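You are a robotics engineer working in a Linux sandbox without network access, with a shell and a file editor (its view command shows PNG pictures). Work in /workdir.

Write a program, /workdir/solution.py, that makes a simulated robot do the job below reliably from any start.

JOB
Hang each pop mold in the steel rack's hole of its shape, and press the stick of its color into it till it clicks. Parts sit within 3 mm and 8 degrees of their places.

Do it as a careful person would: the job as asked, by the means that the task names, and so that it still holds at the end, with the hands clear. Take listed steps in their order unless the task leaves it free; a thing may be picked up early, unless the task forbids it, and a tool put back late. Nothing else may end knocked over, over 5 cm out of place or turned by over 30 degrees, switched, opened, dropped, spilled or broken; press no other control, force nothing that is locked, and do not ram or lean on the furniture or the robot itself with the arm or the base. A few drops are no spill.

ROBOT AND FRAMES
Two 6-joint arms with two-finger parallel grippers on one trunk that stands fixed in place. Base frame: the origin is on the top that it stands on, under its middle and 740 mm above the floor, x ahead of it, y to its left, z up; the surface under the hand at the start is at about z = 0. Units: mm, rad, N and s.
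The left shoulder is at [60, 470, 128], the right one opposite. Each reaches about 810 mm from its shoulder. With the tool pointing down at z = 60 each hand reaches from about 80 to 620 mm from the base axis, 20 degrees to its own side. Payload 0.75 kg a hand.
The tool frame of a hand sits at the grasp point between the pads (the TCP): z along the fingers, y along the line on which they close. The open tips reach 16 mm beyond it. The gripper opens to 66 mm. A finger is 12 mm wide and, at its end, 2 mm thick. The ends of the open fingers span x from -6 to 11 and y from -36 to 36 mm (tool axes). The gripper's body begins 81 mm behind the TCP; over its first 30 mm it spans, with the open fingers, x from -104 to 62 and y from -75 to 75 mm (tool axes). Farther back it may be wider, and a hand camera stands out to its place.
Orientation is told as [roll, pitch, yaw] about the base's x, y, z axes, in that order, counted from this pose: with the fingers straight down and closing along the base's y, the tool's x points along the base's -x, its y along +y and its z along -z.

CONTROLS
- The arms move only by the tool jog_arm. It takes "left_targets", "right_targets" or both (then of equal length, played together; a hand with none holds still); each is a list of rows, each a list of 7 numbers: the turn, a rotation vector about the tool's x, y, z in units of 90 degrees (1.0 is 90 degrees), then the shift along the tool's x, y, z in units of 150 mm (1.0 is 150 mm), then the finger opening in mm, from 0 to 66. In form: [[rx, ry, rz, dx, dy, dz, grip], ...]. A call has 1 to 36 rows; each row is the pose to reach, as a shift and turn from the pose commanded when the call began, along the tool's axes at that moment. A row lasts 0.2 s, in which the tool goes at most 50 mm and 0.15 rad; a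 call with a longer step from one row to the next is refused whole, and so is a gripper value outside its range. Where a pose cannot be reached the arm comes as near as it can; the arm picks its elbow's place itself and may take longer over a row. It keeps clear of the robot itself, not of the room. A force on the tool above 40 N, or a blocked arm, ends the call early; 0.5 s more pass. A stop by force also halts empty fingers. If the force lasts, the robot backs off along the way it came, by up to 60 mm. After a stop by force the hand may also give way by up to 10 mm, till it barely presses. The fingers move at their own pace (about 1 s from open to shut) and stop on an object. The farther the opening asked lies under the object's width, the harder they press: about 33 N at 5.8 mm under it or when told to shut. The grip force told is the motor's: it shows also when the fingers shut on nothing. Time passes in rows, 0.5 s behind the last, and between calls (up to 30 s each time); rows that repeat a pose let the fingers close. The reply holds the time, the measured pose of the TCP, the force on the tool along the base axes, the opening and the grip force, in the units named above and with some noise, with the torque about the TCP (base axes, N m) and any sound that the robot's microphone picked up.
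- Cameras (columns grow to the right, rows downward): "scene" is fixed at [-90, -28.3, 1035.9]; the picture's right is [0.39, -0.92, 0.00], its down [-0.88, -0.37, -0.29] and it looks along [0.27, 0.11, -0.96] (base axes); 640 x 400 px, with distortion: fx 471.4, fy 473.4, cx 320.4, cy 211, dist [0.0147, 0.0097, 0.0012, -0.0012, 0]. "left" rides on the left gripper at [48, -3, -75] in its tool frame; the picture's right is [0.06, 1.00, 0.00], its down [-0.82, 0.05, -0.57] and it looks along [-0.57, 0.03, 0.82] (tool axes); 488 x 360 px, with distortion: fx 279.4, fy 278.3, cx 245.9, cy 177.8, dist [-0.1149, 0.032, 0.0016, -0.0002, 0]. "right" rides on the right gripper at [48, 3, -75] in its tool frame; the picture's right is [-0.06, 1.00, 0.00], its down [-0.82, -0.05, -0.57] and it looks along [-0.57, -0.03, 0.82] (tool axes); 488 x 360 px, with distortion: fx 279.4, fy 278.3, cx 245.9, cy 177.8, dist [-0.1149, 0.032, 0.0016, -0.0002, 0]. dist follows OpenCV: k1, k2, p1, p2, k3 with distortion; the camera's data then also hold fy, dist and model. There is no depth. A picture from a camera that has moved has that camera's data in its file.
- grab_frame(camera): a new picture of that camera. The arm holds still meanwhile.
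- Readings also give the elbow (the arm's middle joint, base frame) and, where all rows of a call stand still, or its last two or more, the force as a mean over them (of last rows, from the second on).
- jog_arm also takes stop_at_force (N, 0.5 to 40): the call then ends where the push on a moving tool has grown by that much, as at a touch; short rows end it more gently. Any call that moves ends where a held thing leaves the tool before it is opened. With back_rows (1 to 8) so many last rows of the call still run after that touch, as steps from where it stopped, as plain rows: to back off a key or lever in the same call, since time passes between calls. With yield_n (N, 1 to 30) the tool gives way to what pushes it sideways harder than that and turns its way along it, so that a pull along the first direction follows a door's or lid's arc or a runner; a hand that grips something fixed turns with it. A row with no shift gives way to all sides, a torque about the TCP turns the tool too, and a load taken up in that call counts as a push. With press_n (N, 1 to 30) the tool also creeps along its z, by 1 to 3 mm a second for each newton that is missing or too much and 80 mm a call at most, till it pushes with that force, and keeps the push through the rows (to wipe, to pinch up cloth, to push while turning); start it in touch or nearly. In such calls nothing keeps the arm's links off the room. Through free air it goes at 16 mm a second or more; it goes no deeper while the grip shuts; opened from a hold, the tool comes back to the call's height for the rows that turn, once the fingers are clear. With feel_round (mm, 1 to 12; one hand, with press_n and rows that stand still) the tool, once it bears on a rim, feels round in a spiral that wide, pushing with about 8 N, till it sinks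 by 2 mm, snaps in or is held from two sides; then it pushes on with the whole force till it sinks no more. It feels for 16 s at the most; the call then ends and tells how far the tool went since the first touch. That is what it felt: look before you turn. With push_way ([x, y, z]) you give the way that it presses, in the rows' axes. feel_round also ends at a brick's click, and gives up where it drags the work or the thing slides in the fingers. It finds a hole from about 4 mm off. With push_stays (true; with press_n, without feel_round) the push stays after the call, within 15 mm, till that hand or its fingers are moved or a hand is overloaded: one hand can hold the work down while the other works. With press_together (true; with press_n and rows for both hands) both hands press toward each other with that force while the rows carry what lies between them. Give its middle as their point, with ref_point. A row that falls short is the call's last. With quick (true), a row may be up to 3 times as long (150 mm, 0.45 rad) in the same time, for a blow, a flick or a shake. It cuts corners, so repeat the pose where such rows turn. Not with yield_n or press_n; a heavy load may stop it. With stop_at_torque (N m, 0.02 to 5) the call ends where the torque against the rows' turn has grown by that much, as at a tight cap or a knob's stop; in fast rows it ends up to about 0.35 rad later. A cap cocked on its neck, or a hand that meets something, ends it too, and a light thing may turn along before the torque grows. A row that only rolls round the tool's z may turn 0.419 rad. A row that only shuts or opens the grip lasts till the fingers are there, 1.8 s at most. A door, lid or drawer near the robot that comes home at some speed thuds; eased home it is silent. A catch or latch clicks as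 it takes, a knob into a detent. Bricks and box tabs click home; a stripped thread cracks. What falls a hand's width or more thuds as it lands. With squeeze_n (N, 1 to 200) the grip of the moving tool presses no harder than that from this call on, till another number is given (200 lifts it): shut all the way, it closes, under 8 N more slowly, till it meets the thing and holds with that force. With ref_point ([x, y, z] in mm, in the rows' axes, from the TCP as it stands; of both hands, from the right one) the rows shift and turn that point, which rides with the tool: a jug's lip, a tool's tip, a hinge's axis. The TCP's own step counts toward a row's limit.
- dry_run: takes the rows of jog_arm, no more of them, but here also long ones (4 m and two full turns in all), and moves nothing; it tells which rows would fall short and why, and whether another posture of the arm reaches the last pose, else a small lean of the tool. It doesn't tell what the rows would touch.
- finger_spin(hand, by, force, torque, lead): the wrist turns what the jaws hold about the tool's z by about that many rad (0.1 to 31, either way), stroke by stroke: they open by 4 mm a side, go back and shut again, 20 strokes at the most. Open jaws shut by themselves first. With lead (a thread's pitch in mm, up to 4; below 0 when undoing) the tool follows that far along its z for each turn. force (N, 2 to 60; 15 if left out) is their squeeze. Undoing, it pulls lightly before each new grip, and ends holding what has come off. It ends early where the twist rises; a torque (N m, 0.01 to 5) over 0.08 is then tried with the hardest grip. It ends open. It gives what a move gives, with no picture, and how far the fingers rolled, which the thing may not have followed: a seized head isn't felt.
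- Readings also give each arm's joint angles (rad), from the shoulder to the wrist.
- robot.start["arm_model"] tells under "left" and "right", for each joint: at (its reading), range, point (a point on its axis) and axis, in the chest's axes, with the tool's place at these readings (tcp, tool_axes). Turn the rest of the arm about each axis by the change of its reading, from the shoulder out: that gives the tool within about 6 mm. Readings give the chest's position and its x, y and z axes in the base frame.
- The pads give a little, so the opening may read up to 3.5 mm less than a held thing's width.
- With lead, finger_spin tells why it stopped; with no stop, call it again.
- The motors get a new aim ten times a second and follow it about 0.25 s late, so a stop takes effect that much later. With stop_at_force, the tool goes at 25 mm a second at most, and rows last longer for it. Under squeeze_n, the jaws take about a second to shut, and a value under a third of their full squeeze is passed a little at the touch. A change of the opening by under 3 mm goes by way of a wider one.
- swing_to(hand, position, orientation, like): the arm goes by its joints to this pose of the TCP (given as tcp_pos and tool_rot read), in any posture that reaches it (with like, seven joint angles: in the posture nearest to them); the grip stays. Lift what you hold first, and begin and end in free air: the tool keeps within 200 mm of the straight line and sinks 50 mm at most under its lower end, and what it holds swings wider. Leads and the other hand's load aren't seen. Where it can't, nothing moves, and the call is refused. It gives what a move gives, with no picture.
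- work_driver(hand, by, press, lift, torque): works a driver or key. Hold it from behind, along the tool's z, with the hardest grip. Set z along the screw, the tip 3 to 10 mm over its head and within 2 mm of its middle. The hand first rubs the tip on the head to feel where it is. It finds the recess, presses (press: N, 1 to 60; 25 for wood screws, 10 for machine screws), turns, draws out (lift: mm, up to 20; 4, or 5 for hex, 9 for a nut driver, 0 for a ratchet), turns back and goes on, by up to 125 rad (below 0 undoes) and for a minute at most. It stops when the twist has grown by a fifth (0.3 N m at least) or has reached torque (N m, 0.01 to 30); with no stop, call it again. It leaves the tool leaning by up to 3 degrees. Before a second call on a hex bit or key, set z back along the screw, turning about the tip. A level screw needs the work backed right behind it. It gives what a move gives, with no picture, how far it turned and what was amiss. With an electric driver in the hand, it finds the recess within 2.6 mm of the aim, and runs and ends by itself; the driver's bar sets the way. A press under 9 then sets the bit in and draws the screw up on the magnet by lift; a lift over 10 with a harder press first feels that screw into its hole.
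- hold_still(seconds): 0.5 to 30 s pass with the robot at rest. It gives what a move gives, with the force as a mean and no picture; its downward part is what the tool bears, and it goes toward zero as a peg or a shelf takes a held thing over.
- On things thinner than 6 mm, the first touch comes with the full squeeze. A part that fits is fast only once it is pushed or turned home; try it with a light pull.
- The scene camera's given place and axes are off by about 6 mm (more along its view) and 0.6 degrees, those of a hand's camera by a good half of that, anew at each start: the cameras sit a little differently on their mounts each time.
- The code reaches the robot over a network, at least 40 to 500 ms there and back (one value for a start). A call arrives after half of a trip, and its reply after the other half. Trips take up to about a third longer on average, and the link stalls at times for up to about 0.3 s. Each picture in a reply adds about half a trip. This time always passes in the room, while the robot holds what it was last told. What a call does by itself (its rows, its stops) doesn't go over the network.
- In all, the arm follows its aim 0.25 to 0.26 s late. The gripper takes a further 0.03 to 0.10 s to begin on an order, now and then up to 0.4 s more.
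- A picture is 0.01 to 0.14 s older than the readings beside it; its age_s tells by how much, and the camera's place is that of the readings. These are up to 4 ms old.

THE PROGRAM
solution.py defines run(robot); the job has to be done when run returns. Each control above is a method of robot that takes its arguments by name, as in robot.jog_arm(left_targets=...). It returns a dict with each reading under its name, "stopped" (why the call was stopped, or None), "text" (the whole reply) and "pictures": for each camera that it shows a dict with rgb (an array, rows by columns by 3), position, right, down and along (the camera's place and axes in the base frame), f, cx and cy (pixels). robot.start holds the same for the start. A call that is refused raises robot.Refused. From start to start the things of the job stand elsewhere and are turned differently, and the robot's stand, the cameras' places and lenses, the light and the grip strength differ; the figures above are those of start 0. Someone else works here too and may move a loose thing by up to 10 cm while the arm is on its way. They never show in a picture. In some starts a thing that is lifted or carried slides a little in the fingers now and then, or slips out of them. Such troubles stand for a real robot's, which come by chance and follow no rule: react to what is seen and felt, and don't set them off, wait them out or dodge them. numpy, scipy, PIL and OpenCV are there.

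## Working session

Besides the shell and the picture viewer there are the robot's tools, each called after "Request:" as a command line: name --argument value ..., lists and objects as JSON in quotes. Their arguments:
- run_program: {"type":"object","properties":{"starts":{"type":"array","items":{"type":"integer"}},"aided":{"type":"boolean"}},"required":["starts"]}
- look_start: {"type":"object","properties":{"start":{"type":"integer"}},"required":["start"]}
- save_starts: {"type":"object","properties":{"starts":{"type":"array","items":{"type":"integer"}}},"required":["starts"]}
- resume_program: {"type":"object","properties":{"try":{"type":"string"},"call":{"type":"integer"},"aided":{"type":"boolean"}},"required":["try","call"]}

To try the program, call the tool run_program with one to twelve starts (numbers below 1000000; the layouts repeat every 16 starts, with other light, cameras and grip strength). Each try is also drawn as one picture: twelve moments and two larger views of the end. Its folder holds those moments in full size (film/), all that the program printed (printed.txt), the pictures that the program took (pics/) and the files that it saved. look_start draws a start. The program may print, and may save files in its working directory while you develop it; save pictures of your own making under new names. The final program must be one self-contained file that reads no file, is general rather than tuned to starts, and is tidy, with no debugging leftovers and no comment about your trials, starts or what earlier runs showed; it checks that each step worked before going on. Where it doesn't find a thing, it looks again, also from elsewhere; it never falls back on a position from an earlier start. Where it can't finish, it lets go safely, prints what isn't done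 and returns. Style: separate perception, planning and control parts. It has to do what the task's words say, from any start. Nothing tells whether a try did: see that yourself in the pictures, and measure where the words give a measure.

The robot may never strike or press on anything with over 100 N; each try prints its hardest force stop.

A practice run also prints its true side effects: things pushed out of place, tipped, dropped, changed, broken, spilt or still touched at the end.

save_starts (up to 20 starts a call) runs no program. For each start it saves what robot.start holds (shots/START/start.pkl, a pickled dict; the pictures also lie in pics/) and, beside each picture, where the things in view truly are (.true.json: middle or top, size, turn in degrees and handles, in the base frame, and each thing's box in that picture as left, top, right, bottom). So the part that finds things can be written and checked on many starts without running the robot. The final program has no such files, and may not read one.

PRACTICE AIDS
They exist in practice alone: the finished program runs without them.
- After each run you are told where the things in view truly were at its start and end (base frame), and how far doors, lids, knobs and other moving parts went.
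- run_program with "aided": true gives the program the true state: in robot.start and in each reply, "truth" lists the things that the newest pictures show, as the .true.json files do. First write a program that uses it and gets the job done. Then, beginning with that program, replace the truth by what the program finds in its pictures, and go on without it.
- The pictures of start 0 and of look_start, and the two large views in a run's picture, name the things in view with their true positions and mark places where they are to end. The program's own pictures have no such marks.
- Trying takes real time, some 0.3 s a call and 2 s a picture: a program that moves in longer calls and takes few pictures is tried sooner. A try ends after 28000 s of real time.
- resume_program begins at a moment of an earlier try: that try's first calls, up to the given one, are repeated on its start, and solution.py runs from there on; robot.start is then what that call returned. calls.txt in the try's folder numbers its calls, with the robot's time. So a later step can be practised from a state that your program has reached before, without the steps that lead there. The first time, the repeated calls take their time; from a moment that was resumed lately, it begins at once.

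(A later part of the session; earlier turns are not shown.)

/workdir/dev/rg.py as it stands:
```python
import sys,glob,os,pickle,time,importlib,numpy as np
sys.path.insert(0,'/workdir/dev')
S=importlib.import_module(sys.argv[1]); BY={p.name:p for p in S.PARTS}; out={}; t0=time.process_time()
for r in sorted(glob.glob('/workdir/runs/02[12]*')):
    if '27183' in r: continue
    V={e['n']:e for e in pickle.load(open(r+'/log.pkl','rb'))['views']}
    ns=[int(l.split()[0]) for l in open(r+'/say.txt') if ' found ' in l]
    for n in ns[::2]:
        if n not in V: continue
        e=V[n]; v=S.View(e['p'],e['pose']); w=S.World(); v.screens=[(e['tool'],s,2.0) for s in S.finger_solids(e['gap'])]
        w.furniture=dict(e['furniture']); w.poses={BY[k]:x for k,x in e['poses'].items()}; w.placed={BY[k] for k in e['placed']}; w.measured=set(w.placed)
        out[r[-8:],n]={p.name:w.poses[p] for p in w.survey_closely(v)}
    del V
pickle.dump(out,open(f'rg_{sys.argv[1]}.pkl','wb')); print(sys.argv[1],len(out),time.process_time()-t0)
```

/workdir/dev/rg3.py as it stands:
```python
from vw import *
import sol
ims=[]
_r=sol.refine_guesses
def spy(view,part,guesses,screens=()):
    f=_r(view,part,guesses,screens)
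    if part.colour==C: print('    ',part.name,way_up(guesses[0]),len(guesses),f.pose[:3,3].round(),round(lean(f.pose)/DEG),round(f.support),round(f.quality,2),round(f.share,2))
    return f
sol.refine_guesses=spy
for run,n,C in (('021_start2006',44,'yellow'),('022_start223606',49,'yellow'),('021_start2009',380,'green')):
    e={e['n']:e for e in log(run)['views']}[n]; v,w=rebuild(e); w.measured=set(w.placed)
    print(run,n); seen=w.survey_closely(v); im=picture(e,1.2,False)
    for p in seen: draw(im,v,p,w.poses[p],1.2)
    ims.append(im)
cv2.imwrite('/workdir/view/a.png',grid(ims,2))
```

```bash
cd /workdir/dev; timeout 200 python3 rg3.py 2>&1 | tail -30; (nohup python3 rg.py sol > rg.out 2>&1 &) ; cat ../src/g_planning.py
```

```text
021_start2006 44
     yellow mold lying 3 [303. 231.  27.] 81 25 0.54 0.64
     yellow mold upright 1 [280. 186.  71.] 0 42 0.83 0.4
     yellow mold upside down 1 [282. 193.  -9.] 180 16 0.35 0.61
     yellow stick lying 4 [275. 199.  26.] 112 14 0.28 0.66
     yellow stick upside down 1 [272. 159.  49.] 176 16 0.29 0.58
022_start223606 49
     yellow mold lying 3 [301. 232.  27.] 81 25 0.56 0.62
     yellow mold upright 1 [275. 178.  79.] 0 39 0.88 0.34
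     yellow mold upside down 1 [280. 191.  -7.] 180 16 0.34 0.61
     yellow stick lying 4 [265. 172.  26.] 113 20 0.25 0.93
     yellow stick upside down 1 [263. 175.  44.] 180 16 0.29 0.58
021_start2009 380
     green stick lying 1 [ 208. -414.   20.] 61 62 0.7 0.86


# =====================================================================================
# Planning: grasps
# =====================================================================================

BACK_OFF = 70.0        # a grasp is approached along the fingers, from so far
LIFT = 88.0            # a part is lifted and lowered upright, by so much: a little over a mold's height
SPARE = 15.0           # the fingers open by so much more than what they take


@dataclass
class Grasps:
    """Poses of the tool in a part's frame, with the width held and a cost."""
    poses: np.ndarray
    widths: np.ndarray
    costs: np.ndarray

    @property
    def tilts(self):
        """How far the fingers point away from the part's foot or blade."""
        return np.arccos(np.clip(-self.poses[:, 2, 2], -1, 1))


def grasps_of(part):
    """All ways to pinch a part across its axis, at any roll that its flats allow and any tilt."""
    found = []

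    def add(height, rolls, tilts, width, beyond, cost):
        for roll, tilt in itertools.product(rolls, sorted({*tilts, *(-tilt for tilt in tilts)})):
            reach = beyond[1] + (beyond[0] - beyond[1]) * abs(np.cos(tilt * DEG))
            pose = (shift(0, 0, height) @ turn_z(roll * DEG) @ turn_y(np.pi + tilt * DEG)
                    @ shift(-PINCH[0], 0, reach - FINGERTIP))
            found.append((pose, width, cost))

    if isinstance(part, Mold):
        add(-7, range(0, 360, 15), (0, 14, 28, 42, 60, 82), 2 * COLLAR_RADIUS, (7, 9), 0)
        add(-55, range(0, 360, 30), (82, 105, 125, 145), 34, (9, 9), 2)
    else:
        for rolls, axis in (((90, 270), 0), ((0, 180), 1)):
            add(25, rolls, (0, 12, 20, 28, 36, 45, 60, 72, 84, 96, 108), 2 * HANDLE_HALF[axis], (13, 7), 0)
            add(-33, rolls, (84, 100, 116, 132, 148, 164), 2 * BLADE_HALF[axis], (7, 7), 2 + axis)
    poses, widths, costs = (np.array(column) for column in zip(*found))
    fingers, radii = gripper_beads(widths + SPARE)
    points = carry(poses, fingers).reshape(-1, 3)
    gaps = np.min([solid.distance(points, 30) for solid in part.solids], axis=0).reshape(len(poses), -1) - radii
    free = gaps.min(1) > 2.5
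    return Grasps(poses[free], widths[free], costs[free])


def resting_ways(part, stage):
    """Poses in which a part can be set down, each with a cost. Later stages offer more."""
    if isinstance(part, Mold):
        return [(part.standing, 0)][:stage] + [(part.lying @ roll, 2) for roll in HEADINGS[::2] if stage == 2]
    lying = list(zip(part.on_blade + part.on_handle, (0, 1.5, 0, 1)))[:2 * stage]
    return [(pose @ turn_z(flip), cost) for pose, cost in lying for flip in (0, np.pi)]


def squared_up(part, pose):
    """A measured pose as plans take it: just on the table, and a stick rolled as closing fingers will roll it."""
    if (pose - rest(part, pose))[2, 3] < 4:
        pose = rest(part, pose)
    if isinstance(part, Mold) or way_up(pose) != "lying":
        return pose
    return pose @ turn_z(-off_symmetry(np.arctan2(pose[2, 0], pose[2, 1]), 4))


# =====================================================================================
# Planning: what touches what
# =====================================================================================

def gripper_beads(gaps):
    """Balls that cover the hand, in the tool's frame, for each finger gap: their middles and radii."""
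    finger = [(x0 + (x1 - x0) * (FINGERTIP - z) / 66.5, y0 + (y1 - y0) * (FINGERTIP - z) / 66.5, z, 0)
              for z in (FINGERTIP, 8, -2, -14, -28, -42)
              for x0, x1, y0, y1 in ((7.5, 21, 0, 0), (7.5, 21, 1.6, 31), (-2.3, -26, 0, 7), (-2.3, -26, 1.6, 31))]
    finger += [(x, 19, z, 18) for x in (-12, 12) for z in (-50, -70)]
    body = [(x, y, -98, 20) for x in (-15, 15) for y in (-60, -30, 0, 30, 60)]
    body += [(x, y, z, 24) for x in (-88, -55, 44) for y in (-14, 14) for z in (-98, -135)]
    body += [(48, 0, -80, 18), (0, 0, -140, 52), (0, 0, -195, 50)]
    beads = np.array(finger + [(x, -y, z, r) for x, y, z, r in finger] + body, float)
    sides = np.repeat([0.5, -0.5, 0], [len(finger), len(finger), len(body)])
    points = np.tile(beads[:, :3], (len(gaps), 1, 1))
    points[..., 1] += np.asarray(gaps)[:, None] * sides
    return points, beads[:, 3]


class Planner:
    """Chooses postures and paths for one arm at a time, while the other is parked."""

    LINK_RADIUS = 44.0
    HORIZON = 40.0

    def __init__(self, calibration, world, allows):
        self.calibration, self.world = calibration, world
        self.allows = allows         # whether a hand, opened so far, can get from where it is to some postures
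        self.caution = 0.0           # more room to keep, after a move has gone wrong
        self.grasps = {part: grasps_of(part) for part in PARTS}

    def postures(self, hand, tools):
        """Joint angles for tool poses, and how far each is from being unusable."""
        q = self.calibration.joints(hand, tools)
        return q, self.calibration.arms[hand].leeway(q)

    def beads(self, hand, tools, gaps, loaded=True):
        """Balls that cover the hand and its load at each tool pose: their middles and radii."""
        hold = self.world.hold
        points, radii = gripper_beads(np.broadcast_to(gaps, len(tools)))
        points = carry(tools, points)
        if loaded and hold and hold.hand == hand:
            points = np.concatenate([points, carry(tools @ inverse(hold.grasp), hold.part.hull)], axis=1)
            radii = np.r_[radii, np.full(len(hold.part.hull), 2.0)]
        return points, radii

    def clearance(self, hand, q, gaps, without=(), loaded=True):
        """How near the arm and its load come to anything, for each posture."""
        arm = self.calibration.arms[hand]
        upper, fore, tools = self.calibration.links(hand, q)
        points, radii = self.beads(hand, tools, gaps, loaded)
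        along = np.clip(np.einsum("nij,nj->ni", points - arm.shoulder, upper[:, :3, 2]), 0, arm.upper)
        own = np.linalg.norm(points - arm.shoulder - along[..., None] * upper[:, None, :3, 2], axis=2)
        own = (own - radii - self.LINK_RADIUS).min(1)
        spine = np.array([(0, 0, z) for z in (0, 50, 100, 150, 200, 250)], float)
        crook = carry(upper @ turn_y(-arm.crook), np.array([(0, -27, 300), (0, 27, 300)], float))
        points = np.concatenate([points, carry(upper, spine[3:]), carry(fore, spine), crook], axis=1)
        radii = np.r_[radii, np.full(9, self.LINK_RADIUS), 16, 16]
        room = np.minimum(np.minimum(points[..., 2], 740 - points[..., 0]), self.world.wall - points[..., 1])
        gaps = np.minimum((room - radii).min(1), own)
        low, high = (points - radii[:, None]).min(1), (points + radii[:, None]).max(1)
        for pose, solid in [*self.world.solids(without), PARKED[other(hand)]]:
            corners = carry(pose, solid.corners)
            close = ((low - self.HORIZON < corners.max(0)) & (high + self.HORIZON > corners.min(0))).all(1)
            if close.any():
                local = carry(inverse(pose), points[close].reshape(-1, 3))
                distances = solid.distance(local, 2 * self.HORIZON).reshape(close.sum(), -1)
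                gaps[close] = np.minimum(gaps[close], (distances - radii).min(1))
        return np.minimum(gaps, self.HORIZON)

    # ---------------------------------------------------------------------------------
    # Paths

    def steps(self, hand, corners, pace, turn):
        """Postures along straight lines in joint space, at most so far apart at the tool."""
        out = [np.asarray(corners[0])[None]]
        for a, b in zip(corners, corners[1:]):
            tools = self.calibration.tool(hand, np.linspace(a, b, 13))
            distance, angle = np.max([apart(*pair) for pair in zip(tools, tools[1:])], axis=0) * 12
            out.append(np.linspace(a, b, int(max(distance / pace, angle / turn)) + 2)[1:])
        return np.concatenate(out)

    def path(self, hand, start, goal, gap):
        """The corners of a path between two postures that keeps clear of everything, or None.

        It also keeps above the height of a mold, wherever one may have been moved to.
        """
        def shortfall(values, wanted):
            """How far values fall under what is wanted; less is asked near the path's two ends."""
            rise = 2.0 * np.arange(len(values)) - 1
            return (np.minimum(wanted, np.minimum(values[0] + rise, values[-1] + rise[::-1])) - values).max()

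        best, least = None, np.inf
        for vias in self._detours(hand, start, goal):
            corners = [start, *vias, goal]
            q = self.steps(hand, corners, 12, 0.1)
            gaps = self.clearance(hand, q, gap)
            points, radii = self.beads(hand, self.calibration.tool(hand, q), gap)
            flaw = max(shortfall(gaps, 22 + self.caution), shortfall((points[..., 2] - radii).min(1), LIFT) / 4)
            if flaw <= 0:
                return corners
            if flaw < least and gaps.min() > min(5, gaps[0] - 3, gaps[-1] - 3):
                best, least = corners, flaw
        return best

    def _detours(self, hand, start, goal):
        def usable(tools):
            q, leeway = self.postures(hand, np.asarray(tools))
            return list(q[leeway > 0.02])

        def above(q):
            tool = self.calibration.tool(hand, q)
            inward = unit((self.calibration.arms[hand].shoulder - tool[:3, 3]) * [1, 1, 0])
            return [[via] for via in usable([moved(tool, inward * drawn + (0, 0, raised))
                                             for raised, drawn in ((50, 0), (110, 0), (110, 70), (40, 70))])]

        side = self.calibration.arms[hand].side
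        hubs = usable([shift(x, y * side, z) @ DOWN for x, y, z in
                       ((280, 250, 260), (260, 400, 300), (330, 150, 220), (200, 200, 280))])
        middles = [[]] + [[np.r_[hub[:5], roll]] for hub in hubs for roll in (start[5], goal[5])]
        choices = [a + b + c for a, b, c in itertools.product([[]] + above(start), middles, [[]] + above(goal))]
        return sorted(choices, key=lambda vias: np.abs(np.diff([start, *vias, goal], axis=0))[:, :5].sum())[:120]

    # ---------------------------------------------------------------------------------
    # Places to look from

    def viewpoints(self, hand, target, distances, turns, columns=(0.0,)):
        """Usable postures that put the target in the free upper band of the hand's picture."""
        seat = self.calibration.seat(hand)
        tools = []
        for column, distance in itertools.product(columns, distances):
            aim = carry(seat, distance * unit(np.array([[column, -0.33, 1]])))[0]
            tools.append(shift(*target) @ turns @ shift(*-aim))
        tools = np.concatenate(tools)
        q, leeway = self.postures(hand, tools)
        usable = (leeway > 0.1) & (tools[:, 2, 3] > 130)
        return q[usable], tools[usable] @ seat

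    def look(self, hand, view, points, like, slant, gap, without=(), distances=(175, 220), turn=None):
        """A posture close to `like` that shows the points well, from about that slant off the vertical.

        The view lends its lens and its screens; turn is a tool orientation to try before the usual ones.
        """
        target = points.mean(0)
        turns = LOOK_TURNS if turn is None else np.concatenate([[turn], LOOK_TURNS])
        columns = (0.0, -0.45, 0.45) if view.load else (0.0,)
        q, cameras = self.viewpoints(hand, target, distances, turns, columns)
        sights = cameras[:, :3, 3] - target
        costs = (((np.arccos(unit(sights)[:, 2]) - slant) / (18 * DEG)) ** 2 + np.linalg.norm(sights, axis=1) / 120
                 + np.abs(q - like) @ [2, 2, 2, 1, 1, 0.6])
        order = np.argsort(costs)[:400]
        gaps = self.clearance(hand, q[order], gap)
        screens = self.world.screens(target, without)
        best, least = None, np.inf
        for index in order[gaps > 18 + self.caution][:120]:
            if costs[index] > least:
                break
            hidden = 1 - view.moved_to(cameras[index]).unscreened(points, np.eye(4), screens).mean()
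            if costs[index] + 10 * hidden < least and hidden < 0.7:
                best, least = q[index], costs[index] + 10 * hidden
        return best

    def calibration_look(self, hand, taken, first):
        """A posture that shows the rack and differs most from those taken; the first ones keep well away."""
        rack = self.world.furniture["rack"]
        targets = carry(rack, np.array([[x, 0, 0] for x in (-70, 0, 70)], float))
        found = [self.viewpoints(hand, target, (270,) if first else (185, 240), LOOK_TURNS) for target in targets]
        q, cameras = (np.concatenate(column) for column in zip(*found))
        eyes = carry(inverse(rack), cameras[:, :3, 3])
        crosswise = np.abs(cameras[:, :3, 0] @ rack[:3, 0])
        good = (np.abs(eyes[:, 1]) < 0.75 * eyes[:, 2]) & (crosswise > (0.8 if first else 0.4))
        good[good] = self.clearance(hand, q[good], OPEN) > (38 if first else 25)
        if not good.any():
            return None
        q, eyes = q[good], eyes[good]
        changes = [np.abs(q - before) @ [2, 2, 2, 2, 2, 0.5] for before in taken]
        novelty = np.min([np.full(len(q), 3.0), *changes], axis=0)
        return q[np.argmax(novelty - np.linalg.norm(eyes[:, :2], axis=1) / (60 if first else 400))]

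    # ---------------------------------------------------------------------------------
    # Getting a part home, if need be by setting it down and taking it anew

    def route(self, part, shunned=()):
        """The next leg for a part, or None if there is no way. shunned holds (hand, tool pose) that have failed."""
        best = None
        for stage, good_enough in enumerate((5.0, 30.0, np.inf)):
            found = self._route(part, self._stopovers(part, resting_ways(part, stage)), shunned)
            if found and (best is None or found[0] < best[0]):
                best = found
            if best and best[0] < good_enough:
                break

    def resting_place(self):
        """Where to set down the held part, in whatever way it is held; None if there is no room."""
        hold = self.world.hold
        hanging = rest(hold.part, DOWN @ inverse(hold.grasp))
        hanging[:2, 3] = 0
        ways = resting_ways(hold.part, 2) + [(moved(hanging, (0, 0, height)), 10 + height) for height in (0, 10, 25)]
        places, costs = self._stopovers(hold.part, ways)
        grasps = Grasps(hold.grasp[None], np.array([hold.width]), np.zeros(1))
        costs = costs + self._reach_costs(hold.hand, places, grasps, ())[:, 0]
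        usable = np.flatnonzero(np.isfinite(costs))
        costs[usable] += self._crowding_costs(hold.hand, hold.part, places[usable] @ hold.grasp,
                                              np.full(len(usable), hold.width))
        return places[costs.argmin()] if np.isfinite(costs).any() else None

    def _stopovers(self, part, ways):
        """Poses on free spots of the table for some ways to rest, and a cost for each."""
        if not ways:
            return np.zeros((0, 4, 4)), np.zeros(0)
        spots = np.array(list(itertools.product(range(40, 500, 15), range(-450, 451, 15), [15.0])))
        room = np.min([solid.distance(carry(inverse(pose), spots + (0, 0, z)), 100)
                       for pose, solid in self.world.solids([part]) for z in (0, 40)], axis=0)
        needed = 40 if len(ways) == 1 else 58
        chosen = []
        for index in np.argsort(np.abs(spots[:, 1]) / 8 - np.minimum(room, 100)):
            if room[index] > needed and all(np.linalg.norm(spots[index] - spots[i]) > 50 for i in chosen):
                chosen.append(index)
        chosen = chosen[:40 if len(ways) < 9 else 14]
        poses = [shift(*spots[i, :2], 0) @ HEADINGS[::2] @ way for i in chosen for way, _ in ways]
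        costs = [cost + 3 * max(0, 1 - (room[i] - needed) / 40) for i in chosen for _, cost in ways]
        return np.array(poses).reshape(-1, 4, 4), np.repeat(costs, 12)

    def _route(self, part, stopovers, shunned):
        """Cheapest chain of legs, by dynamic programming; collisions are checked only where they matter."""
        hold, grasps = self.world.hold, self.grasps[part]
        homes = self.world.home(part) @ turn_z(np.arange(part.symmetry) * 2 * np.pi / part.symmetry)
        start = np.eye(4) if hold else squared_up(part, self.world.poses[part])
        if hold:
            grasps = Grasps(np.concatenate([[hold.grasp], grasps.poses]),
                            np.r_[hold.width, grasps.widths], np.r_[0, grasps.costs])
        places = np.concatenate([[start], homes, stopovers[0]])
        is_home = (np.arange(len(places)) >= 1) & (np.arange(len(places)) <= len(homes))
        fee = np.r_[np.inf, np.full(len(homes), np.inf), 4 + stopovers[1]]
        costs = np.array([self._reach_costs(hand, places, grasps, shunned) for hand in HANDS])
        costs[:, is_home] += np.where(grasps.tilts < 47 * DEG, (grasps.tilts / (32 * DEG)) ** 2, np.inf)
        checked = np.isinf(costs)
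        if hold:
            costs[:, 0], checked[:, 0] = np.inf, True
            costs[HANDS.index(hold.hand), 0, 0] = 0
        vetoes = 0
        while vetoes < 60:
            to_go = np.where(is_home, 0, np.inf)
            so_far = np.where(np.arange(len(places)) == 0, 0, np.inf)
            for _ in range(3 if len(stopovers[0]) else 1):
                onward = (costs + to_go[:, None]).min(1)
                to_go = np.where(is_home, 0, fee + (costs + onward[:, None]).min((0, 2)))
                held = (costs + so_far[:, None]).min(1)
                so_far[1:] = (fee + (costs + held[:, None]).min((0, 2)))[1:]
            total = (costs[:, 0] + onward).min()
            if np.isinf(total):
                break
            through = costs + np.minimum(so_far[:, None] + onward[:, None], held[:, None] + to_go[:, None])
            through[checked] = np.inf
            if through.min() <= total + 1e-6:
                next_up = np.argpartition(through.ravel(), min(400, through.size - 1))[:400]
                sides, rows, columns = np.unravel_index(next_up[np.isfinite(through.ravel()[next_up])], costs.shape)
                for side, hand in enumerate(HANDS):
                    k, g = rows[sides == side], columns[sides == side]
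                    costs[side, k, g] += self._crowding_costs(hand, part, places[k] @ grasps.poses[g], grasps.widths[g])
                    checked[side, k, g] = True
                continue
            side, g = np.unravel_index((costs[:, 0] + onward).argmin(), onward.shape)
            k = (costs[side, :, g] + to_go).argmin()
            barred = [end for end in ([k] if hold else [0, k])
                      if not self._allowed(HANDS[side], places[end] @ grasps.poses[g], grasps.widths[g])]
            if not barred:
                return total, Leg(HANDS[side], start, grasps.poses[g], grasps.widths[g], places[k], bool(is_home[k]))
            costs[side, barred] += 0.5
            costs[side, barred, g] = np.inf
            vetoes += 1
        return None

    def _allowed(self, hand, tool, width):
        """Whether the hand can come down to a pose, and a little nearer to the arm's foot."""
        inward = 4 * unit((self.calibration.arms[hand].shoulder - tool[:3, 3]) * [1, 1, 0])
        way = [moved(tool, (0, 0, share * LIFT)) for share in (1, 0.5, 0)] + [moved(tool, inward)]
        return self.allows(hand, self.calibration.joints(hand, np.array(way)), width + SPARE)

    def _reach_costs(self, hand, places, grasps, shunned):
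        """For each place and grasp: how awkward it is for the arm, whatever stands in the way."""
        slant = np.arccos(np.clip(-places[:, 2, :3] @ grasps.poses[:, :3, 2].T, -1, 1))
        askew = np.abs(places[:, 2, :3] @ grasps.poses[:, :3, 1].T)
        k, g = np.nonzero((slant < 63 * DEG) & (askew < 0.35))
        tools = places[k] @ grasps.poses[g]
        q, leeway = self.postures(hand, np.array([tools, tools @ shift(0, 0, -BACK_OFF), moved(tools, (0, 0, LIFT))]))
        usable = (leeway.min(0) > 0.06) & (np.abs(q - q[0]).max((0, 2)) < 0.9)
        cost = (grasps.costs[g] + (slant[k, g] / (42 * DEG)) ** 2 + (askew[k, g] / 0.2) ** 2
                + 1.5 * np.clip(1 - leeway.min(0) / 0.35, 0, 1) ** 2 + 0.03 * np.abs(np.nan_to_num(q[0, :, 5])))
        for side, failed in shunned:
            nearness = np.linalg.norm(tools[:, :3, 3] - failed[:3, 3], axis=1) / 25
            nearness += np.linalg.norm(tools[:, :3, :3] - failed[:3, :3], axis=(1, 2)) / 0.6
            cost += 5 * np.clip(1 - nearness, 0, 1) * (side == hand)
        costs = np.full(slant.shape, np.inf)
        costs[k[usable], g[usable]] = cost[usable]
        return costs

    def _crowding_costs(self, hand, part, tools, widths):
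        """What the open hand's nearness to other things adds, as it comes to these poses and leaves them."""
        if not len(tools):
            return np.zeros(0)
        poses = [tools, *(tools @ shift(0, 0, -share * BACK_OFF) for share in (0.4, 1)),
                 *(moved(tools, (0, 0, share * LIFT)) for share in (0.4, 1))]
        q, _ = self.postures(hand, np.concatenate(poses))
        gaps = np.tile(np.minimum(widths + SPARE, OPEN), len(poses))
        room = self.clearance(hand, np.nan_to_num(q), gaps, [part], loaded=False).reshape(len(poses), -1).min(0)
        return np.where(room > 1.5, 3 * np.clip(1 - room / 14, 0, 1) ** 2, np.inf)


@dataclass
class Leg:
    """One move of a part: which hand takes it from where and how, and where it puts it."""
    hand: str
    start: np.ndarray
    grasp: np.ndarray
    width: float
    place: np.ndarray
    home: bool


LOOK_TURNS = np.array([turn_z(yaw * DEG) @ turn_y(pitch * DEG) @ turn_x(roll * DEG) @ DOWN
                       for yaw in range(0, 360, 20) for pitch in (-30, -12, 5, 18, 35) for roll in (-25, 0, 25)])
```

```bash
cd /workdir; sed -n 1,330p src/i_job.py
```

```text
# =====================================================================================
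# Control: looking and moving with the room in mind
# =====================================================================================

def trace(*words):
    pass


class Worker:
    """Moves one arm at a time along planned paths, and takes pictures with true camera poses."""

    SWINGS = ((0, 0), (0.9, -1.0), (0.5, 0.9))      # ways to park the arms, which hide different spots

    def __init__(self, robot):
        self.rig, self.world = Rig(robot), World()
        self.lenses = {hand: View(robot.start["pictures"][hand]) for hand in HANDS}
        seats = {hand: inverse(self.rig.read(hand)) @ self.lenses[hand].told for hand in HANDS}
        self.calibration = Calibration(self.rig.arms, seats)
        self.planner = Planner(self.calibration, self.world, self.can_reach)
        self.scene_error = np.eye(4)
        for hand, view in self.lenses.items():
            fit = fit_fingers(view, self.rig.read(hand), self.rig.gap(hand))
            if fit.quality > 0.5:
                self.calibration.add_fingers(hand, view.pose, fit)

    def tool(self, hand):
        return self.calibration.tool(hand, self.rig.joints(hand))

    def path_to(self, hand, goal):
        return self.planner.path(hand, self.rig.joints(hand), goal, self.rig.gap(hand))

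    def can_reach(self, hand, postures, opening):
        """Whether there is a path to some postures, and the robot would go through them.

        It judges by the fingers' present gap, so empty ones are narrowed before a no is taken.
        """
        corners = self.path_to(hand, postures[0])
        if corners is None:
            return False
        path = self.planner.steps(hand, corners, 30, 0.1)[1:]
        way = np.vstack([path[::len(path) // 24 + 1], postures])
        allowed = self.rig.allows(hand, way)
        if not allowed and self.world.hold is None:
            self.rig.grip(hand, opening)
            allowed = self.rig.allows(hand, way)
            self.rig.grip(hand, OPEN)
        return allowed

    def hands_for(self, spot):
        """Both hands, the one with the nearer shoulder first."""
        return sorted(HANDS, key=lambda hand: np.linalg.norm(self.rig.arms[hand].shoulder[:2] - spot[:2]))

    def posed(self, hand, view):
        """Give a hand's picture the camera's true pose, and what screens it."""
        tool, hold = self.tool(hand), self.world.hold
        view.pose = tool @ self.calibration.seat(hand)
        view.screens = [(tool, solid, 2.0) for solid in finger_solids(self.rig.gap(hand))]
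        view.load = (tool @ inverse(hold.grasp), hold.part.solids) if hold and hold.hand == hand else None
        return view

    def view(self, hand):
        return self.posed(hand, View(self.rig.picture(hand)))

    def scene_views(self):
        """Pictures of the whole table, each with the arms parked in another way."""
        for swings in self.SWINGS:
            for hand, swing in zip(HANDS, swings):
                with contextlib.suppress(Setback):
                    self.park(hand, swing)
            view = View(self.rig.picture("scene"))
            view.pose = self.scene_error @ view.told
            yield view

    def look_at(self, hand, points, slant, like=None, **options):
        """A picture of some points from a posture near `like`, or None if the hand cannot get one."""
        like = self.rig.joints(hand) if like is None else like
        goal = self.planner.look(hand, self.posed(hand, self.lenses[hand]), points, like, slant * DEG,
                                 self.rig.gap(hand), **options)
        if goal is None or self.path_to(hand, goal) is None:
            return None
        self.travel(hand, goal)
        return self.view(hand)

    def park(self, hand, swing=0.0):
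        arm = self.rig.arms[hand]
        reach = 275 if swing else 210        # drawn in and swung aside, the elbow would stand out sideways
        tool = shift(*arm.shoulder) @ turn_z(-arm.side * swing) @ shift(reach, -20 * arm.side, 190) @ DOWN
        goal = self.calibration.joints(hand, tool)
        if self.rig.miss(hand, goal) > 30:
            self.travel(hand, goal, alone=False)

    def travel(self, hand, goal, alone=True):
        """Go to a posture by a free path. The other arm is parked first."""
        if alone:
            self.park(other(hand))
        corners = self.path_to(hand, goal)
        if corners is None:
            raise Setback(f"there is no free path for the {hand} arm")
        try:
            self.rig.follow(hand, self.planner.steps(hand, corners, 30, 0.1))
        except Setback:
            self.planner.caution = min(self.planner.caution + 6, 18)
            raise

    def travel_to(self, hand, tool):
        """Go to a true tool pose by a free path."""
        goal = self.calibration.joints(hand, tool)
        if not np.isfinite(goal).all():
            raise Setback(f"the {hand} arm does not reach so far")
        self.travel(hand, goal)
        self.rig.settle(hand, goal, 3)

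    def glide(self, hand, tool):
        """Move the tool in a straight line to a true pose; gives the posture for that pose."""
        start = self.tool(hand)
        distance, angle = apart(start, tool)
        shares = np.linspace(0, 1, int(max(distance / 9, angle / 0.06)) + 2)
        q, leeway = self.planner.postures(hand, np.array([between(start, tool, share) for share in shares]))
        if leeway.min() < -0.08:
            raise Setback(f"the {hand} arm cannot go straight there")
        self.rig.follow(hand, q)
        return q[-1]

    def advance(self, hand, tool, tolerance):
        """Glide a short way and settle; tells whether nothing was in the way."""
        way = unit(tool[:3, 3] - self.tool(hand)[:3, 3])
        goal = self.glide(hand, tool)
        short = (tool - self.tool(hand))[:3, 3] @ way
        if short < 7:
            self.rig.settle(hand, goal, tolerance)
        trace("    adv", short, (self.tool(hand) - tool)[:3, 3], self.rig.miss(hand, goal))
        return min(short, (tool - self.tool(hand))[:3, 3] @ way) < 3.5

    def withdraw(self, hand, width):
        """Open the fingers a little, draw them back, and open them wide."""
        self.rig.grip(hand, width + SPARE)
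        self.glide(hand, self.tool(hand) @ shift(0, 0, -BACK_OFF))
        self.rig.grip(hand, OPEN)


# =====================================================================================
# The job: finding things
# =====================================================================================

class Finder(Worker):
    """Keeps the world up to date by taking the right pictures."""

    def get_to_know_room(self):
        """Find the furniture, calibrate on the rack, and then find the parts roughly."""
        world, found = self.world, set()
        world.survey_furniture(View(self.rig.robot.start["pictures"]["scene"]))
        for view in self.scene_views():
            found |= world.survey_furniture(view, found)
            if {"rack", "block", "leaflet"} <= found:
                break
        if "rack" not in world.furniture:
            world.furniture["rack"] = self.seek_rack()
        self.calibration.rack_stands_at(world.furniture["rack"])
        for hand in self.hands_for(world.furniture["rack"][:3, 3]):
            self.calibrate(hand)
        self.align_scene()
        for view in self.scene_views():
            world.survey_from_afar(view)
            if len(world.poses) == len(PARTS):
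                break
        trace("room", {name: pose[:2, 3] for name, pose in world.furniture.items()}, self.scene_error[:3, 3],
              {part.name: (pose[:3, 3], round(lean(pose) / DEG)) for part, pose in world.poses.items()})

    def seek_rack(self):
        for view in self.sweep(np.array([250.0, 0, 0])):
            if (pose := find_rack(view)) is not None:
                return pose
        raise Impasse("the rack was not found")

    def calibrate(self, hand):
        """Show the rack to a hand from several postures, and solve for what the readings miss."""
        calibration, taken, good, misses = self.calibration, [], 0, 0
        while good < 7 and len(taken) < 14:
            goal = self.planner.calibration_look(hand, taken, first=good < 2)
            if goal is None:
                break
            taken.append(goal)
            try:
                self.travel(hand, goal)
            except Setback:
                continue
            view, rack = self.view(hand), calibration.rack
            fit = fit_plate(view, RACK_EDGES, rack, near(rack, 2 * DEG, 10), (8, 6, 4, 3, 2, 2))
            if good < 2 or fit.quality < 0.75:
                fit = find_rack_near(view, rack, 60 if good < 2 else 120)
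            trace("cal", hand, fit.count, fit.quality, to_step(inverse(rack) @ fit.pose) / np.repeat([DEG, 1], 3))
            if fit.quality < 0.7 or fit.support < 70:
                misses += 1
                if misses % 2 == 0 and self.refind_rack():
                    calibration.rack_stands_at(self.world.furniture["rack"])
                continue
            if good and np.linalg.norm(fit.pose[:2, 3] - rack[:2, 3]) > (12 if good >= 3 else 25):
                calibration.rack_stands_at(fit.pose)
            calibration.add_rack(hand, self.rig.joints(hand), view.pose, fit)
            calibration.solve()
            self.world.furniture["rack"] = calibration.rack
            good += 1
        trace("calibrated", calibration.rack[:3, 3], calibration.errors[hand] / np.r_[[DEG] * 9, [1] * 3, [DEG] * 3, [1] * 3])
        if good < 3:
            raise Setback(f"the {hand} hand got no good look at the rack")

    def align_scene(self):
        """Put the scene camera's pose right, by where it shows the rack."""
        rack = self.calibration.rack
        seen = next((pose for pose in map(find_rack, self.scene_views()) if pose is not None), rack)
        if np.all(np.array(apart(seen, rack)) < (35, 4 * DEG)):
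            self.scene_error = rack @ inverse(seen)
        self.world.furniture["rack"] = seen
        self.world.furniture = {name: self.scene_error @ pose for name, pose in self.world.furniture.items()}

    def refind_rack(self):
        """Look for the rack from afar; tells whether it has been moved."""
        pose = next((pose for pose in map(self.world.rack_from_afar, self.scene_views()) if pose is not None), None)
        trace("refind rack", None if pose is None else apart(pose, self.world.furniture["rack"]))
        if pose is None or np.all(np.array(apart(pose, self.world.furniture["rack"])) < (6, 2.5 * DEG)):
            return False
        self.world.move_rack(pose)
        return True

    def find(self, part):
        """Measure a loose part from close by. It is sought all over the table if it is not where it was."""
        world = self.world
        last = world.poses[part][:3, 3] if part in world.poses else world.furniture["rack"][:3, 3]
        if part in world.poses and self.examine(part):
            return
        for view in itertools.chain(self.scene_views(), self.sweep(last)):
            for _ in range(3):
                world.survey_from_afar(view)
                for twin in world.loose(part.colour):
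                    if part not in world.poses and twin in world.poses and twin not in world.measured:
                        self.examine(twin)           # from afar, one may have been taken for the other
                if part in world.poses and self.examine(part):
                    return
        raise Impasse(f"the {part.name} was not found")

    def sweep(self, start):
        """Pictures from high above spots all over the table, beginning near one."""
        spots = np.array(list(itertools.product(range(-20, 520, 160), range(-450, 451, 180), [20.0])))
        for spot in sorted(spots, key=lambda spot: np.linalg.norm(spot - start)):
            for hand in self.hands_for(spot):
                view = self.look_at(hand, ring(ellipse(60, corners=8), 0) + spot, 10, distances=(260, 320))
                if view is not None:
                    yield view
                    break

    def examine(self, part):
        """Look closely where a part is thought to be; tells whether it was seen, there or nearby."""
        world, pose = self.world, self.world.poses[part]
        slants = (5, 25) if isinstance(part, Mold) or way_up(pose) == "lying" else (35, 25)
        for hand, slant in itertools.product(self.hands_for(pose[:3, 3]), slants):
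            view = self.look_at(hand, carry(pose, part.hull), slant, without=[part])
            if view is not None:
                if part in world.survey_closely(view):
                    trace("found", part.name, hand, world.poses[part][:3, 3], round(lean(world.poses[part]) / DEG))
                    return True
                if part not in world.poses or not world.unexplained(view, part.colour, [], 0).any():
                    break
        trace("not found", part.name, pose[:3, 3])
        world.dead_ends.append((part, pose[:3, 3]))
        world.forget(part)
        return False

    def inspect(self, part, hands):
        """Look closely at a part that should be home; tells whether it is about there."""
        for _ in range(2):
            for hand, slant in itertools.product(hands, (15, 30) if isinstance(part, Mold) else (42, 28)):
                view = self.look_at(hand, carry(self.world.poses[part], part.crown), slant, without=[part])
                if view is not None and self.world.sight_seated(view, part):
                    trace("seated", part.name, hand, self.world.misfit(part) / (1, 1, DEG, DEG))
                    return True
            trace("not seated", part.name)
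            if not self.refind_rack():
                break
        return False

    def sight_home(self, part, hand, hover):
        """With a part in hand, measure its hole or its mold from near the pose that the hand will hover at."""
        world, mold = self.world, MOLDS[part.colour]
        options = dict(like=self.calibration.joints(hand, hover), turn=moved(hover, -hover[:3, 3]))
        for slant in (15, 32):
            if part is mold:
                points = carry(world.furniture["rack"], HOLE_EDGES[part.colour].points)
                view = self.look_at(hand, points, slant, without=["rack"], **options)
                seen = view is not None and world.sight_hole(view, part.colour)
            else:
                view = self.look_at(hand, carry(world.poses[mold], mold.crown), slant, without=[mold], **options)
                seen = view is not None and world.sight_seated(view, mold)
            trace("  home seen", seen, world.home(part)[:3, 3])
            if seen:
                return
        self.refind_rack()
        raise Setback(f"the place for the {part.name} is not where it was")


# =====================================================================================
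# The job: bringing the parts home
# =====================================================================================

class Job(Finder):
    """Molds first, in the leaflet's order, then the sticks."""

    ROUNDS, TRIES = 3, 10
    SEEN_WITHIN = {Mold: (6, 4, 5 * DEG, 8 * DEG), Stick: (9, 11, 9 * DEG, np.pi)}      # see World.misfit
    MISHAPS = (Setback, ValueError, cv2.error)

    def __init__(self, robot):
        super().__init__(robot)
        self.clicked = set()         # sticks that were heard to click
        self.hands = {}              # part -> both hands, the one that put it home first
        self.reasons = {}            # part -> what last went wrong with it

    def do(self):
        world = self.world
        self.get_to_know_room()
        for _ in range(self.ROUNDS):
            for part in [*MOLDS.values(), *PARTS]:
                if part not in world.placed and (isinstance(part, Mold) or MOLDS[part.colour] in world.placed):
                    self.bring_home(part)
            for colour in COLOURS:
                stick = STICKS[colour]
                top = stick if stick in self.clicked or world.seated(stick) else MOLDS[colour]
                if top in world.placed and not self.attempt(top, self.confirm, top):
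                    world.placed.discard(top)
```

```bash
cd /workdir; sed -n 330,640p src/i_job.py
```

```text
                    world.placed.discard(top)
            if len(world.placed) == len(PARTS):
                break
            world.dead_ends.clear()

    def attempt(self, part, step, *arguments):
        """Do a step and give what it gives; if it goes wrong, note why and give None."""
        try:
            return step(*arguments)
        except self.MISHAPS as mishap:
            trace("SETBACK", part and part.name, repr(mishap))
            self.reasons[part] = mishap
            return None

    def bring_home(self, part):
        """Take and put a part until it is seen to be home, or there is no way on."""
        shunned, self.rig.clicked, self.planner.caution = [], False, 0
        for _ in range(self.TRIES):
            done = self.attempt(part, self.next_move, part, shunned)
            if done:
                self.world.placed.add(part)
                return
            if done is None:
                self.attempt(None, self.recover)
            if isinstance(part, Stick) and self.rig.clicked:
                self.clicked.add(part)
            if done is None and isinstance(self.reasons[part], Impasse):
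                break
        self.free_hands()

    def next_move(self, part, shunned):
        """Tells whether a part is home; if it is not, moves it one leg nearer."""
        world = self.world
        if world.hold is None:
            in_rack = world.seated(part) and self.inspect(part, self.hands_to_see(part))
            if in_rack and self.is_home(part):
                return True
            if part in self.clicked:
                raise Impasse(f"the {part.name} has clicked, but was not seen in its place")
            if not in_rack:
                self.find(part)
                if self.is_home(part):
                    return True
            self.pick(part, shunned)
        if world.hold is not None:
            self.put(shunned)
        return False

    def hands_to_see(self, part):
        return self.hands.get(part) or self.hands_for(self.world.home(part)[:3, 3])

    def is_home(self, part):
        """A mold is home if it is seen to be. A stick must also have clicked, which tells more than a picture can."""
        return self.fits(part) and (isinstance(part, Mold) or part in self.clicked)

    def fits(self, part):
        return (self.world.misfit(part) < self.SEEN_WITHIN[type(part)]).all()

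    def confirm(self, part):
        return self.inspect(part, self.hands_to_see(part)) and self.is_home(part)

    # ---------------------------------------------------------------------------------
    # Taking

    def pick(self, part, shunned):
        """Grasp a part and lift it. A stick that already sits in its mold is pressed instead."""
        world, rig = self.world, self.rig
        leg = self.planner.route(part, shunned)
        if leg is None:
            raise Impasse(f"there is no way to take the {part.name}")
        hand, tool = leg.hand, leg.start @ leg.grasp
        trace("pick", part.name, hand, "slant", round(180 - lean(tool) / DEG), "tilt", round(180 - lean(leg.grasp) / DEG),
              leg.width, "to", leg.place[:3, 3], round(lean(leg.place) / DEG), leg.home)
        shunned.append((hand, tool))
        self.travel_to(hand, tool @ shift(0, 0, -BACK_OFF))
        self.last_look(hand, part)
        tool = moved(tool, (world.poses[part] - leg.start)[:3, 3])
        rig.grip(hand, leg.width + SPARE)
        try:
            self.reach_round(hand, part, tool)
            hold = self.close_on(leg, part)
        except Setback:
            self.withdraw(hand, leg.width)
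            raise
        in_mold = isinstance(part, Stick) and leg.home and self.fits(part)
        world.forget(part)
        world.hold = hold
        if in_mold:
            place = moved(leg.place, (tool @ inverse(leg.grasp) - leg.place)[:3, 3])
            self.glide(hand, place @ hold.grasp)
            self.press(place)
            self.release(leg.place)
        else:
            self.glide(hand, moved(tool, (0, 0, LIFT)))
            self.check_hold()

    def last_look(self, hand, part):
        """See that a part is still in front of the fingers, and measure it from there."""
        world, view, before = self.world, self.view(hand), self.world.poses[part]
        if world.seated(part):
            world.sight_seated(view, part)
        elif part not in world.survey_closely(view) and not bears_out(view, part, before):
            raise Setback(f"the {part.name} is not where it was")
        if part not in world.poses or not alike(before, world.poses[part], 7, 12 * DEG):
            raise Setback(f"the {part.name} has moved")
        turn = off_symmetry(heading((inverse(before) @ world.poses[part])[:3, 0]), 2)
        if upright_stick(part, before) and not world.seated(part) and abs(turn) > 20 * DEG:
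            raise Setback(f"the {part.name} has turned")
        trace("  last look", to_step(inverse(before) @ world.poses[part]) / np.repeat([DEG, 1], 3))

    def reach_round(self, hand, part, tool):
        """Bring the open fingers round a part, with one more look just before."""
        self.rig.settle(hand, self.glide(hand, tool @ shift(0, 0, -26)), 1.5)
        pose = self.world.poses[part]
        if not bears_out(self.view(hand), part, pose, self.world.screens(pose[:3, 3], [part])):
            raise Setback(f"the {part.name} is no longer in front of the fingers")
        if not (self.advance(hand, tool @ shift(0, 0, -12), 1.6) and self.advance(hand, tool, 1.0)):
            raise Setback(f"the fingers did not get round the {part.name}")

    def close_on(self, leg, part):
        """Shut the fingers. Their gap tells whether they hold the part, and across which of its sides."""
        self.rig.grip(leg.hand, 0)
        trace("  gripped", self.rig.gap(leg.hand))
        sides = [(leg.width, leg.grasp)]
        for halves in (HANDLE_HALF, BLADE_HALF):
            if leg.width / 2 in halves:
                sides.append((2 * sum(halves) - leg.width, turn_z(np.pi / 2) @ leg.grasp))
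        for width, grasp in sides:
            if -4.5 < self.rig.gap(leg.hand) - width < (3 if isinstance(part, Stick) else 4):
                return Hold(leg.hand, part, grasp, width)
        raise Setback(f"the fingers did not close on the {part.name}")

    def check_hold(self):
        """Measure how the part sits in the fingers, or find that it has left them."""
        world, hold = self.world, self.world.hold
        tool, view, gap = self.tool(hold.hand), self.view(hold.hand), self.rig.gap(hold.hand)
        view.load = None
        pose, empty = tool @ inverse(hold.grasp), gap < min(hold.width - 5, 6)
        grasp = None if empty else measure_grasp(view, tool, hold, gap)
        trace("  hold", self.rig.gap(hold.hand), None if grasp is None else to_step(inverse(grasp) @ hold.grasp) / np.repeat([DEG, 1], 3))
        if grasp is not None:
            hold.grasp = grasp
        elif empty or not bears_out(view, hold.part, pose):
            if gap > 6:
                self.lay_down()
                raise Setback(f"the {hold.part.name} sat askew in the fingers")
            home = world.home(hold.part)
            below = moved(hold.part.rests[0][1], (*pose[:2, 3], 0))
            world.note(hold.part, home if np.linalg.norm((pose - home)[:2, 3]) < 15 else below, measured=False)
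            world.hold = None
            self.rig.grip(hold.hand, OPEN)
            raise Setback(f"the {hold.part.name} is not in the fingers")

    # ---------------------------------------------------------------------------------
    # Putting

    def put(self, shunned):
        """Put the held part home, or down where it can be taken in a better way."""
        world, hold = self.world, self.world.hold
        hand, part = hold.hand, hold.part
        leg = self.planner.route(part, shunned) if hold.refusals < 2 else None
        if leg is None:
            self.lay_down()
            return
        place = leg.place
        trace("put", part.name, place[:3, 3], leg.home)
        if leg.home:
            twist = inverse(world.home(part)) @ place
            self.sight_home(part, hand, moved(place @ hold.grasp, (0, 0, LIFT)))
            place = world.home(part) @ twist
        self.travel_to(hand, moved(place @ hold.grasp, (0, 0, LIFT)))
        self.check_hold()
        if not np.all(np.array(apart(leg.grasp, hold.grasp)) < (12, 10 * DEG)):
            raise Setback(f"the {part.name} has slid in the fingers")
        if not leg.home:
            self.set_down(place)
            return
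        self.hands[part] = [hand, other(hand)]
        if isinstance(part, Mold):
            self.lower(place, ((70, 0.9), (57, 1.5), (42, 1.5), (27, 1.2), (13, 1.0), (0.5, 1.0)))
        else:
            self.lower(place, ((56, 1.5), (42, 1.6), (27, 1.6), (13, 1.2), (7.5, 0.5)))
            if not self.rig.clicked:
                self.glide(hand, moved(place @ hold.grasp, (0, 0, 2)))
            self.press(place)
        self.release(place)

    def lower(self, place, stations):
        """Lower the held part to heights above a place, each within a tolerance; the first one is in free air.

        It is lifted again if it meets anything, unless it has clicked.
        """
        hold = self.world.hold
        (height, tolerance), *rest_of_way = stations
        self.rig.settle(hold.hand, self.glide(hold.hand, moved(place @ hold.grasp, (0, 0, height))), tolerance)
        for height, tolerance in rest_of_way:
            free = self.advance(hold.hand, moved(place @ hold.grasp, (0, 0, height)), tolerance)
            if self.rig.clicked:
                return
            if not free:
                hold.refusals += 1
                self.glide(hold.hand, moved(place @ hold.grasp, (0, 0, LIFT)))
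                raise Setback(f"the {hold.part.name} met something on its way down")

    def set_down(self, place):
        """Lower the held part till it touches the table, and let go."""
        hold = self.world.hold
        self.lower(place, ((48, 4), (30, 1.6)))
        for height, tolerance in ((14, 1.6), (0.5, 1.2)):
            if not self.advance(hold.hand, moved(place @ hold.grasp, (0, 0, height)), tolerance):
                self.rig.push(hold.hand, 1)
                break
        self.release(place)

    def lay_down(self):
        """Set the held part down anywhere there is room."""
        hold, place = self.world.hold, self.planner.resting_place()
        trace("lay down", hold.part.name, None if place is None else place[:3, 3])
        if place is None:
            raise Impasse(f"there is no room to set down the {hold.part.name}")
        self.travel_to(hold.hand, moved(place @ hold.grasp, (0, 0, LIFT)))
        self.set_down(place)

    def press(self, place):
        """Press the held stick into its mold, harder and harder till it clicks; then ease off."""
        rig, hold = self.rig, self.world.hold

        def height():
            return (self.tool(hold.hand) - place @ hold.grasp)[2, 3]

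        trace("  pre-press", (self.tool(hold.hand) - place @ hold.grasp)[:3, 3], rig.state[f"{hold.hand}_contact_force"])
        for force in (8, 13, 19, 26):
            on_rim = force > 8 and height() > PLUG_DEPTH - 2
            rig.push(hold.hand, force, **(dict(feel_round=4) if on_rim else {}))
            trace("  press", force, on_rim, (self.tool(hold.hand) - place @ hold.grasp)[:3, 3], rig.state[f"{hold.hand}_contact_force"], rig.state.get("heard"), rig.state["stopped"])
            if rig.clicked or height() < -6:
                break
        rig.push(hold.hand, 1)
        trace("  eased", (self.tool(hold.hand) - place @ hold.grasp)[:3, 3], rig.state[f"{hold.hand}_contact_force"])

    def release(self, place):
        hold, self.world.hold = self.world.hold, None
        self.world.note(hold.part, place, measured=True)
        self.withdraw(hold.hand, hold.width)

    # ---------------------------------------------------------------------------------
    # When something has gone wrong

    def recover(self):
        """Raise a hand that is still low, see whether it holds what it held, and open an empty one."""
        for hand in HANDS:
            tool, hold = self.tool(hand), self.world.hold
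            holding = hold is not None and hold.hand == hand
            if holding and self.rig.clicked:
                self.release(self.world.home(hold.part))
            elif holding:
                self.rig.grip(hand, 0)
                lowest = carry(tool @ inverse(hold.grasp), hold.part.hull)[:, 2].min()
                if lowest < LIFT - 15:
                    self.glide(hand, moved(tool, (0, 0, LIFT - lowest)))
                self.check_hold()
            else:
                if self.planner.clearance(hand, self.rig.joints(hand)[None], self.rig.gap(hand))[0] < 8:
                    self.glide(hand, tool @ shift(0, 0, -40))
                self.rig.grip(hand, OPEN)

    def free_hands(self):
        """Set down what is held, if anything."""
        for _ in range(3):
            if self.world.hold is not None:
                self.attempt(None, self.lay_down)
            if self.world.hold is not None:
                self.attempt(None, self.recover)

    def wind_up(self):
        """Leave the hands empty and clear of the work, and print what is not done."""
        self.free_hands()
        for hand in HANDS:
            self.attempt(None, self.park, hand)
        for part in PARTS:
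            if part not in self.world.placed:
                reason = f" ({self.reasons[part]})" if part in self.reasons else ""
                print(f"Not done: the {part.name} was not seen in its place{reason}.")


def run(robot):
    job = Job(robot)
    try:
        job.do()
    except Job.MISHAPS as mishap:
        print(f"Stopped early: {mishap}.")
    finally:
        job.wind_up()
```

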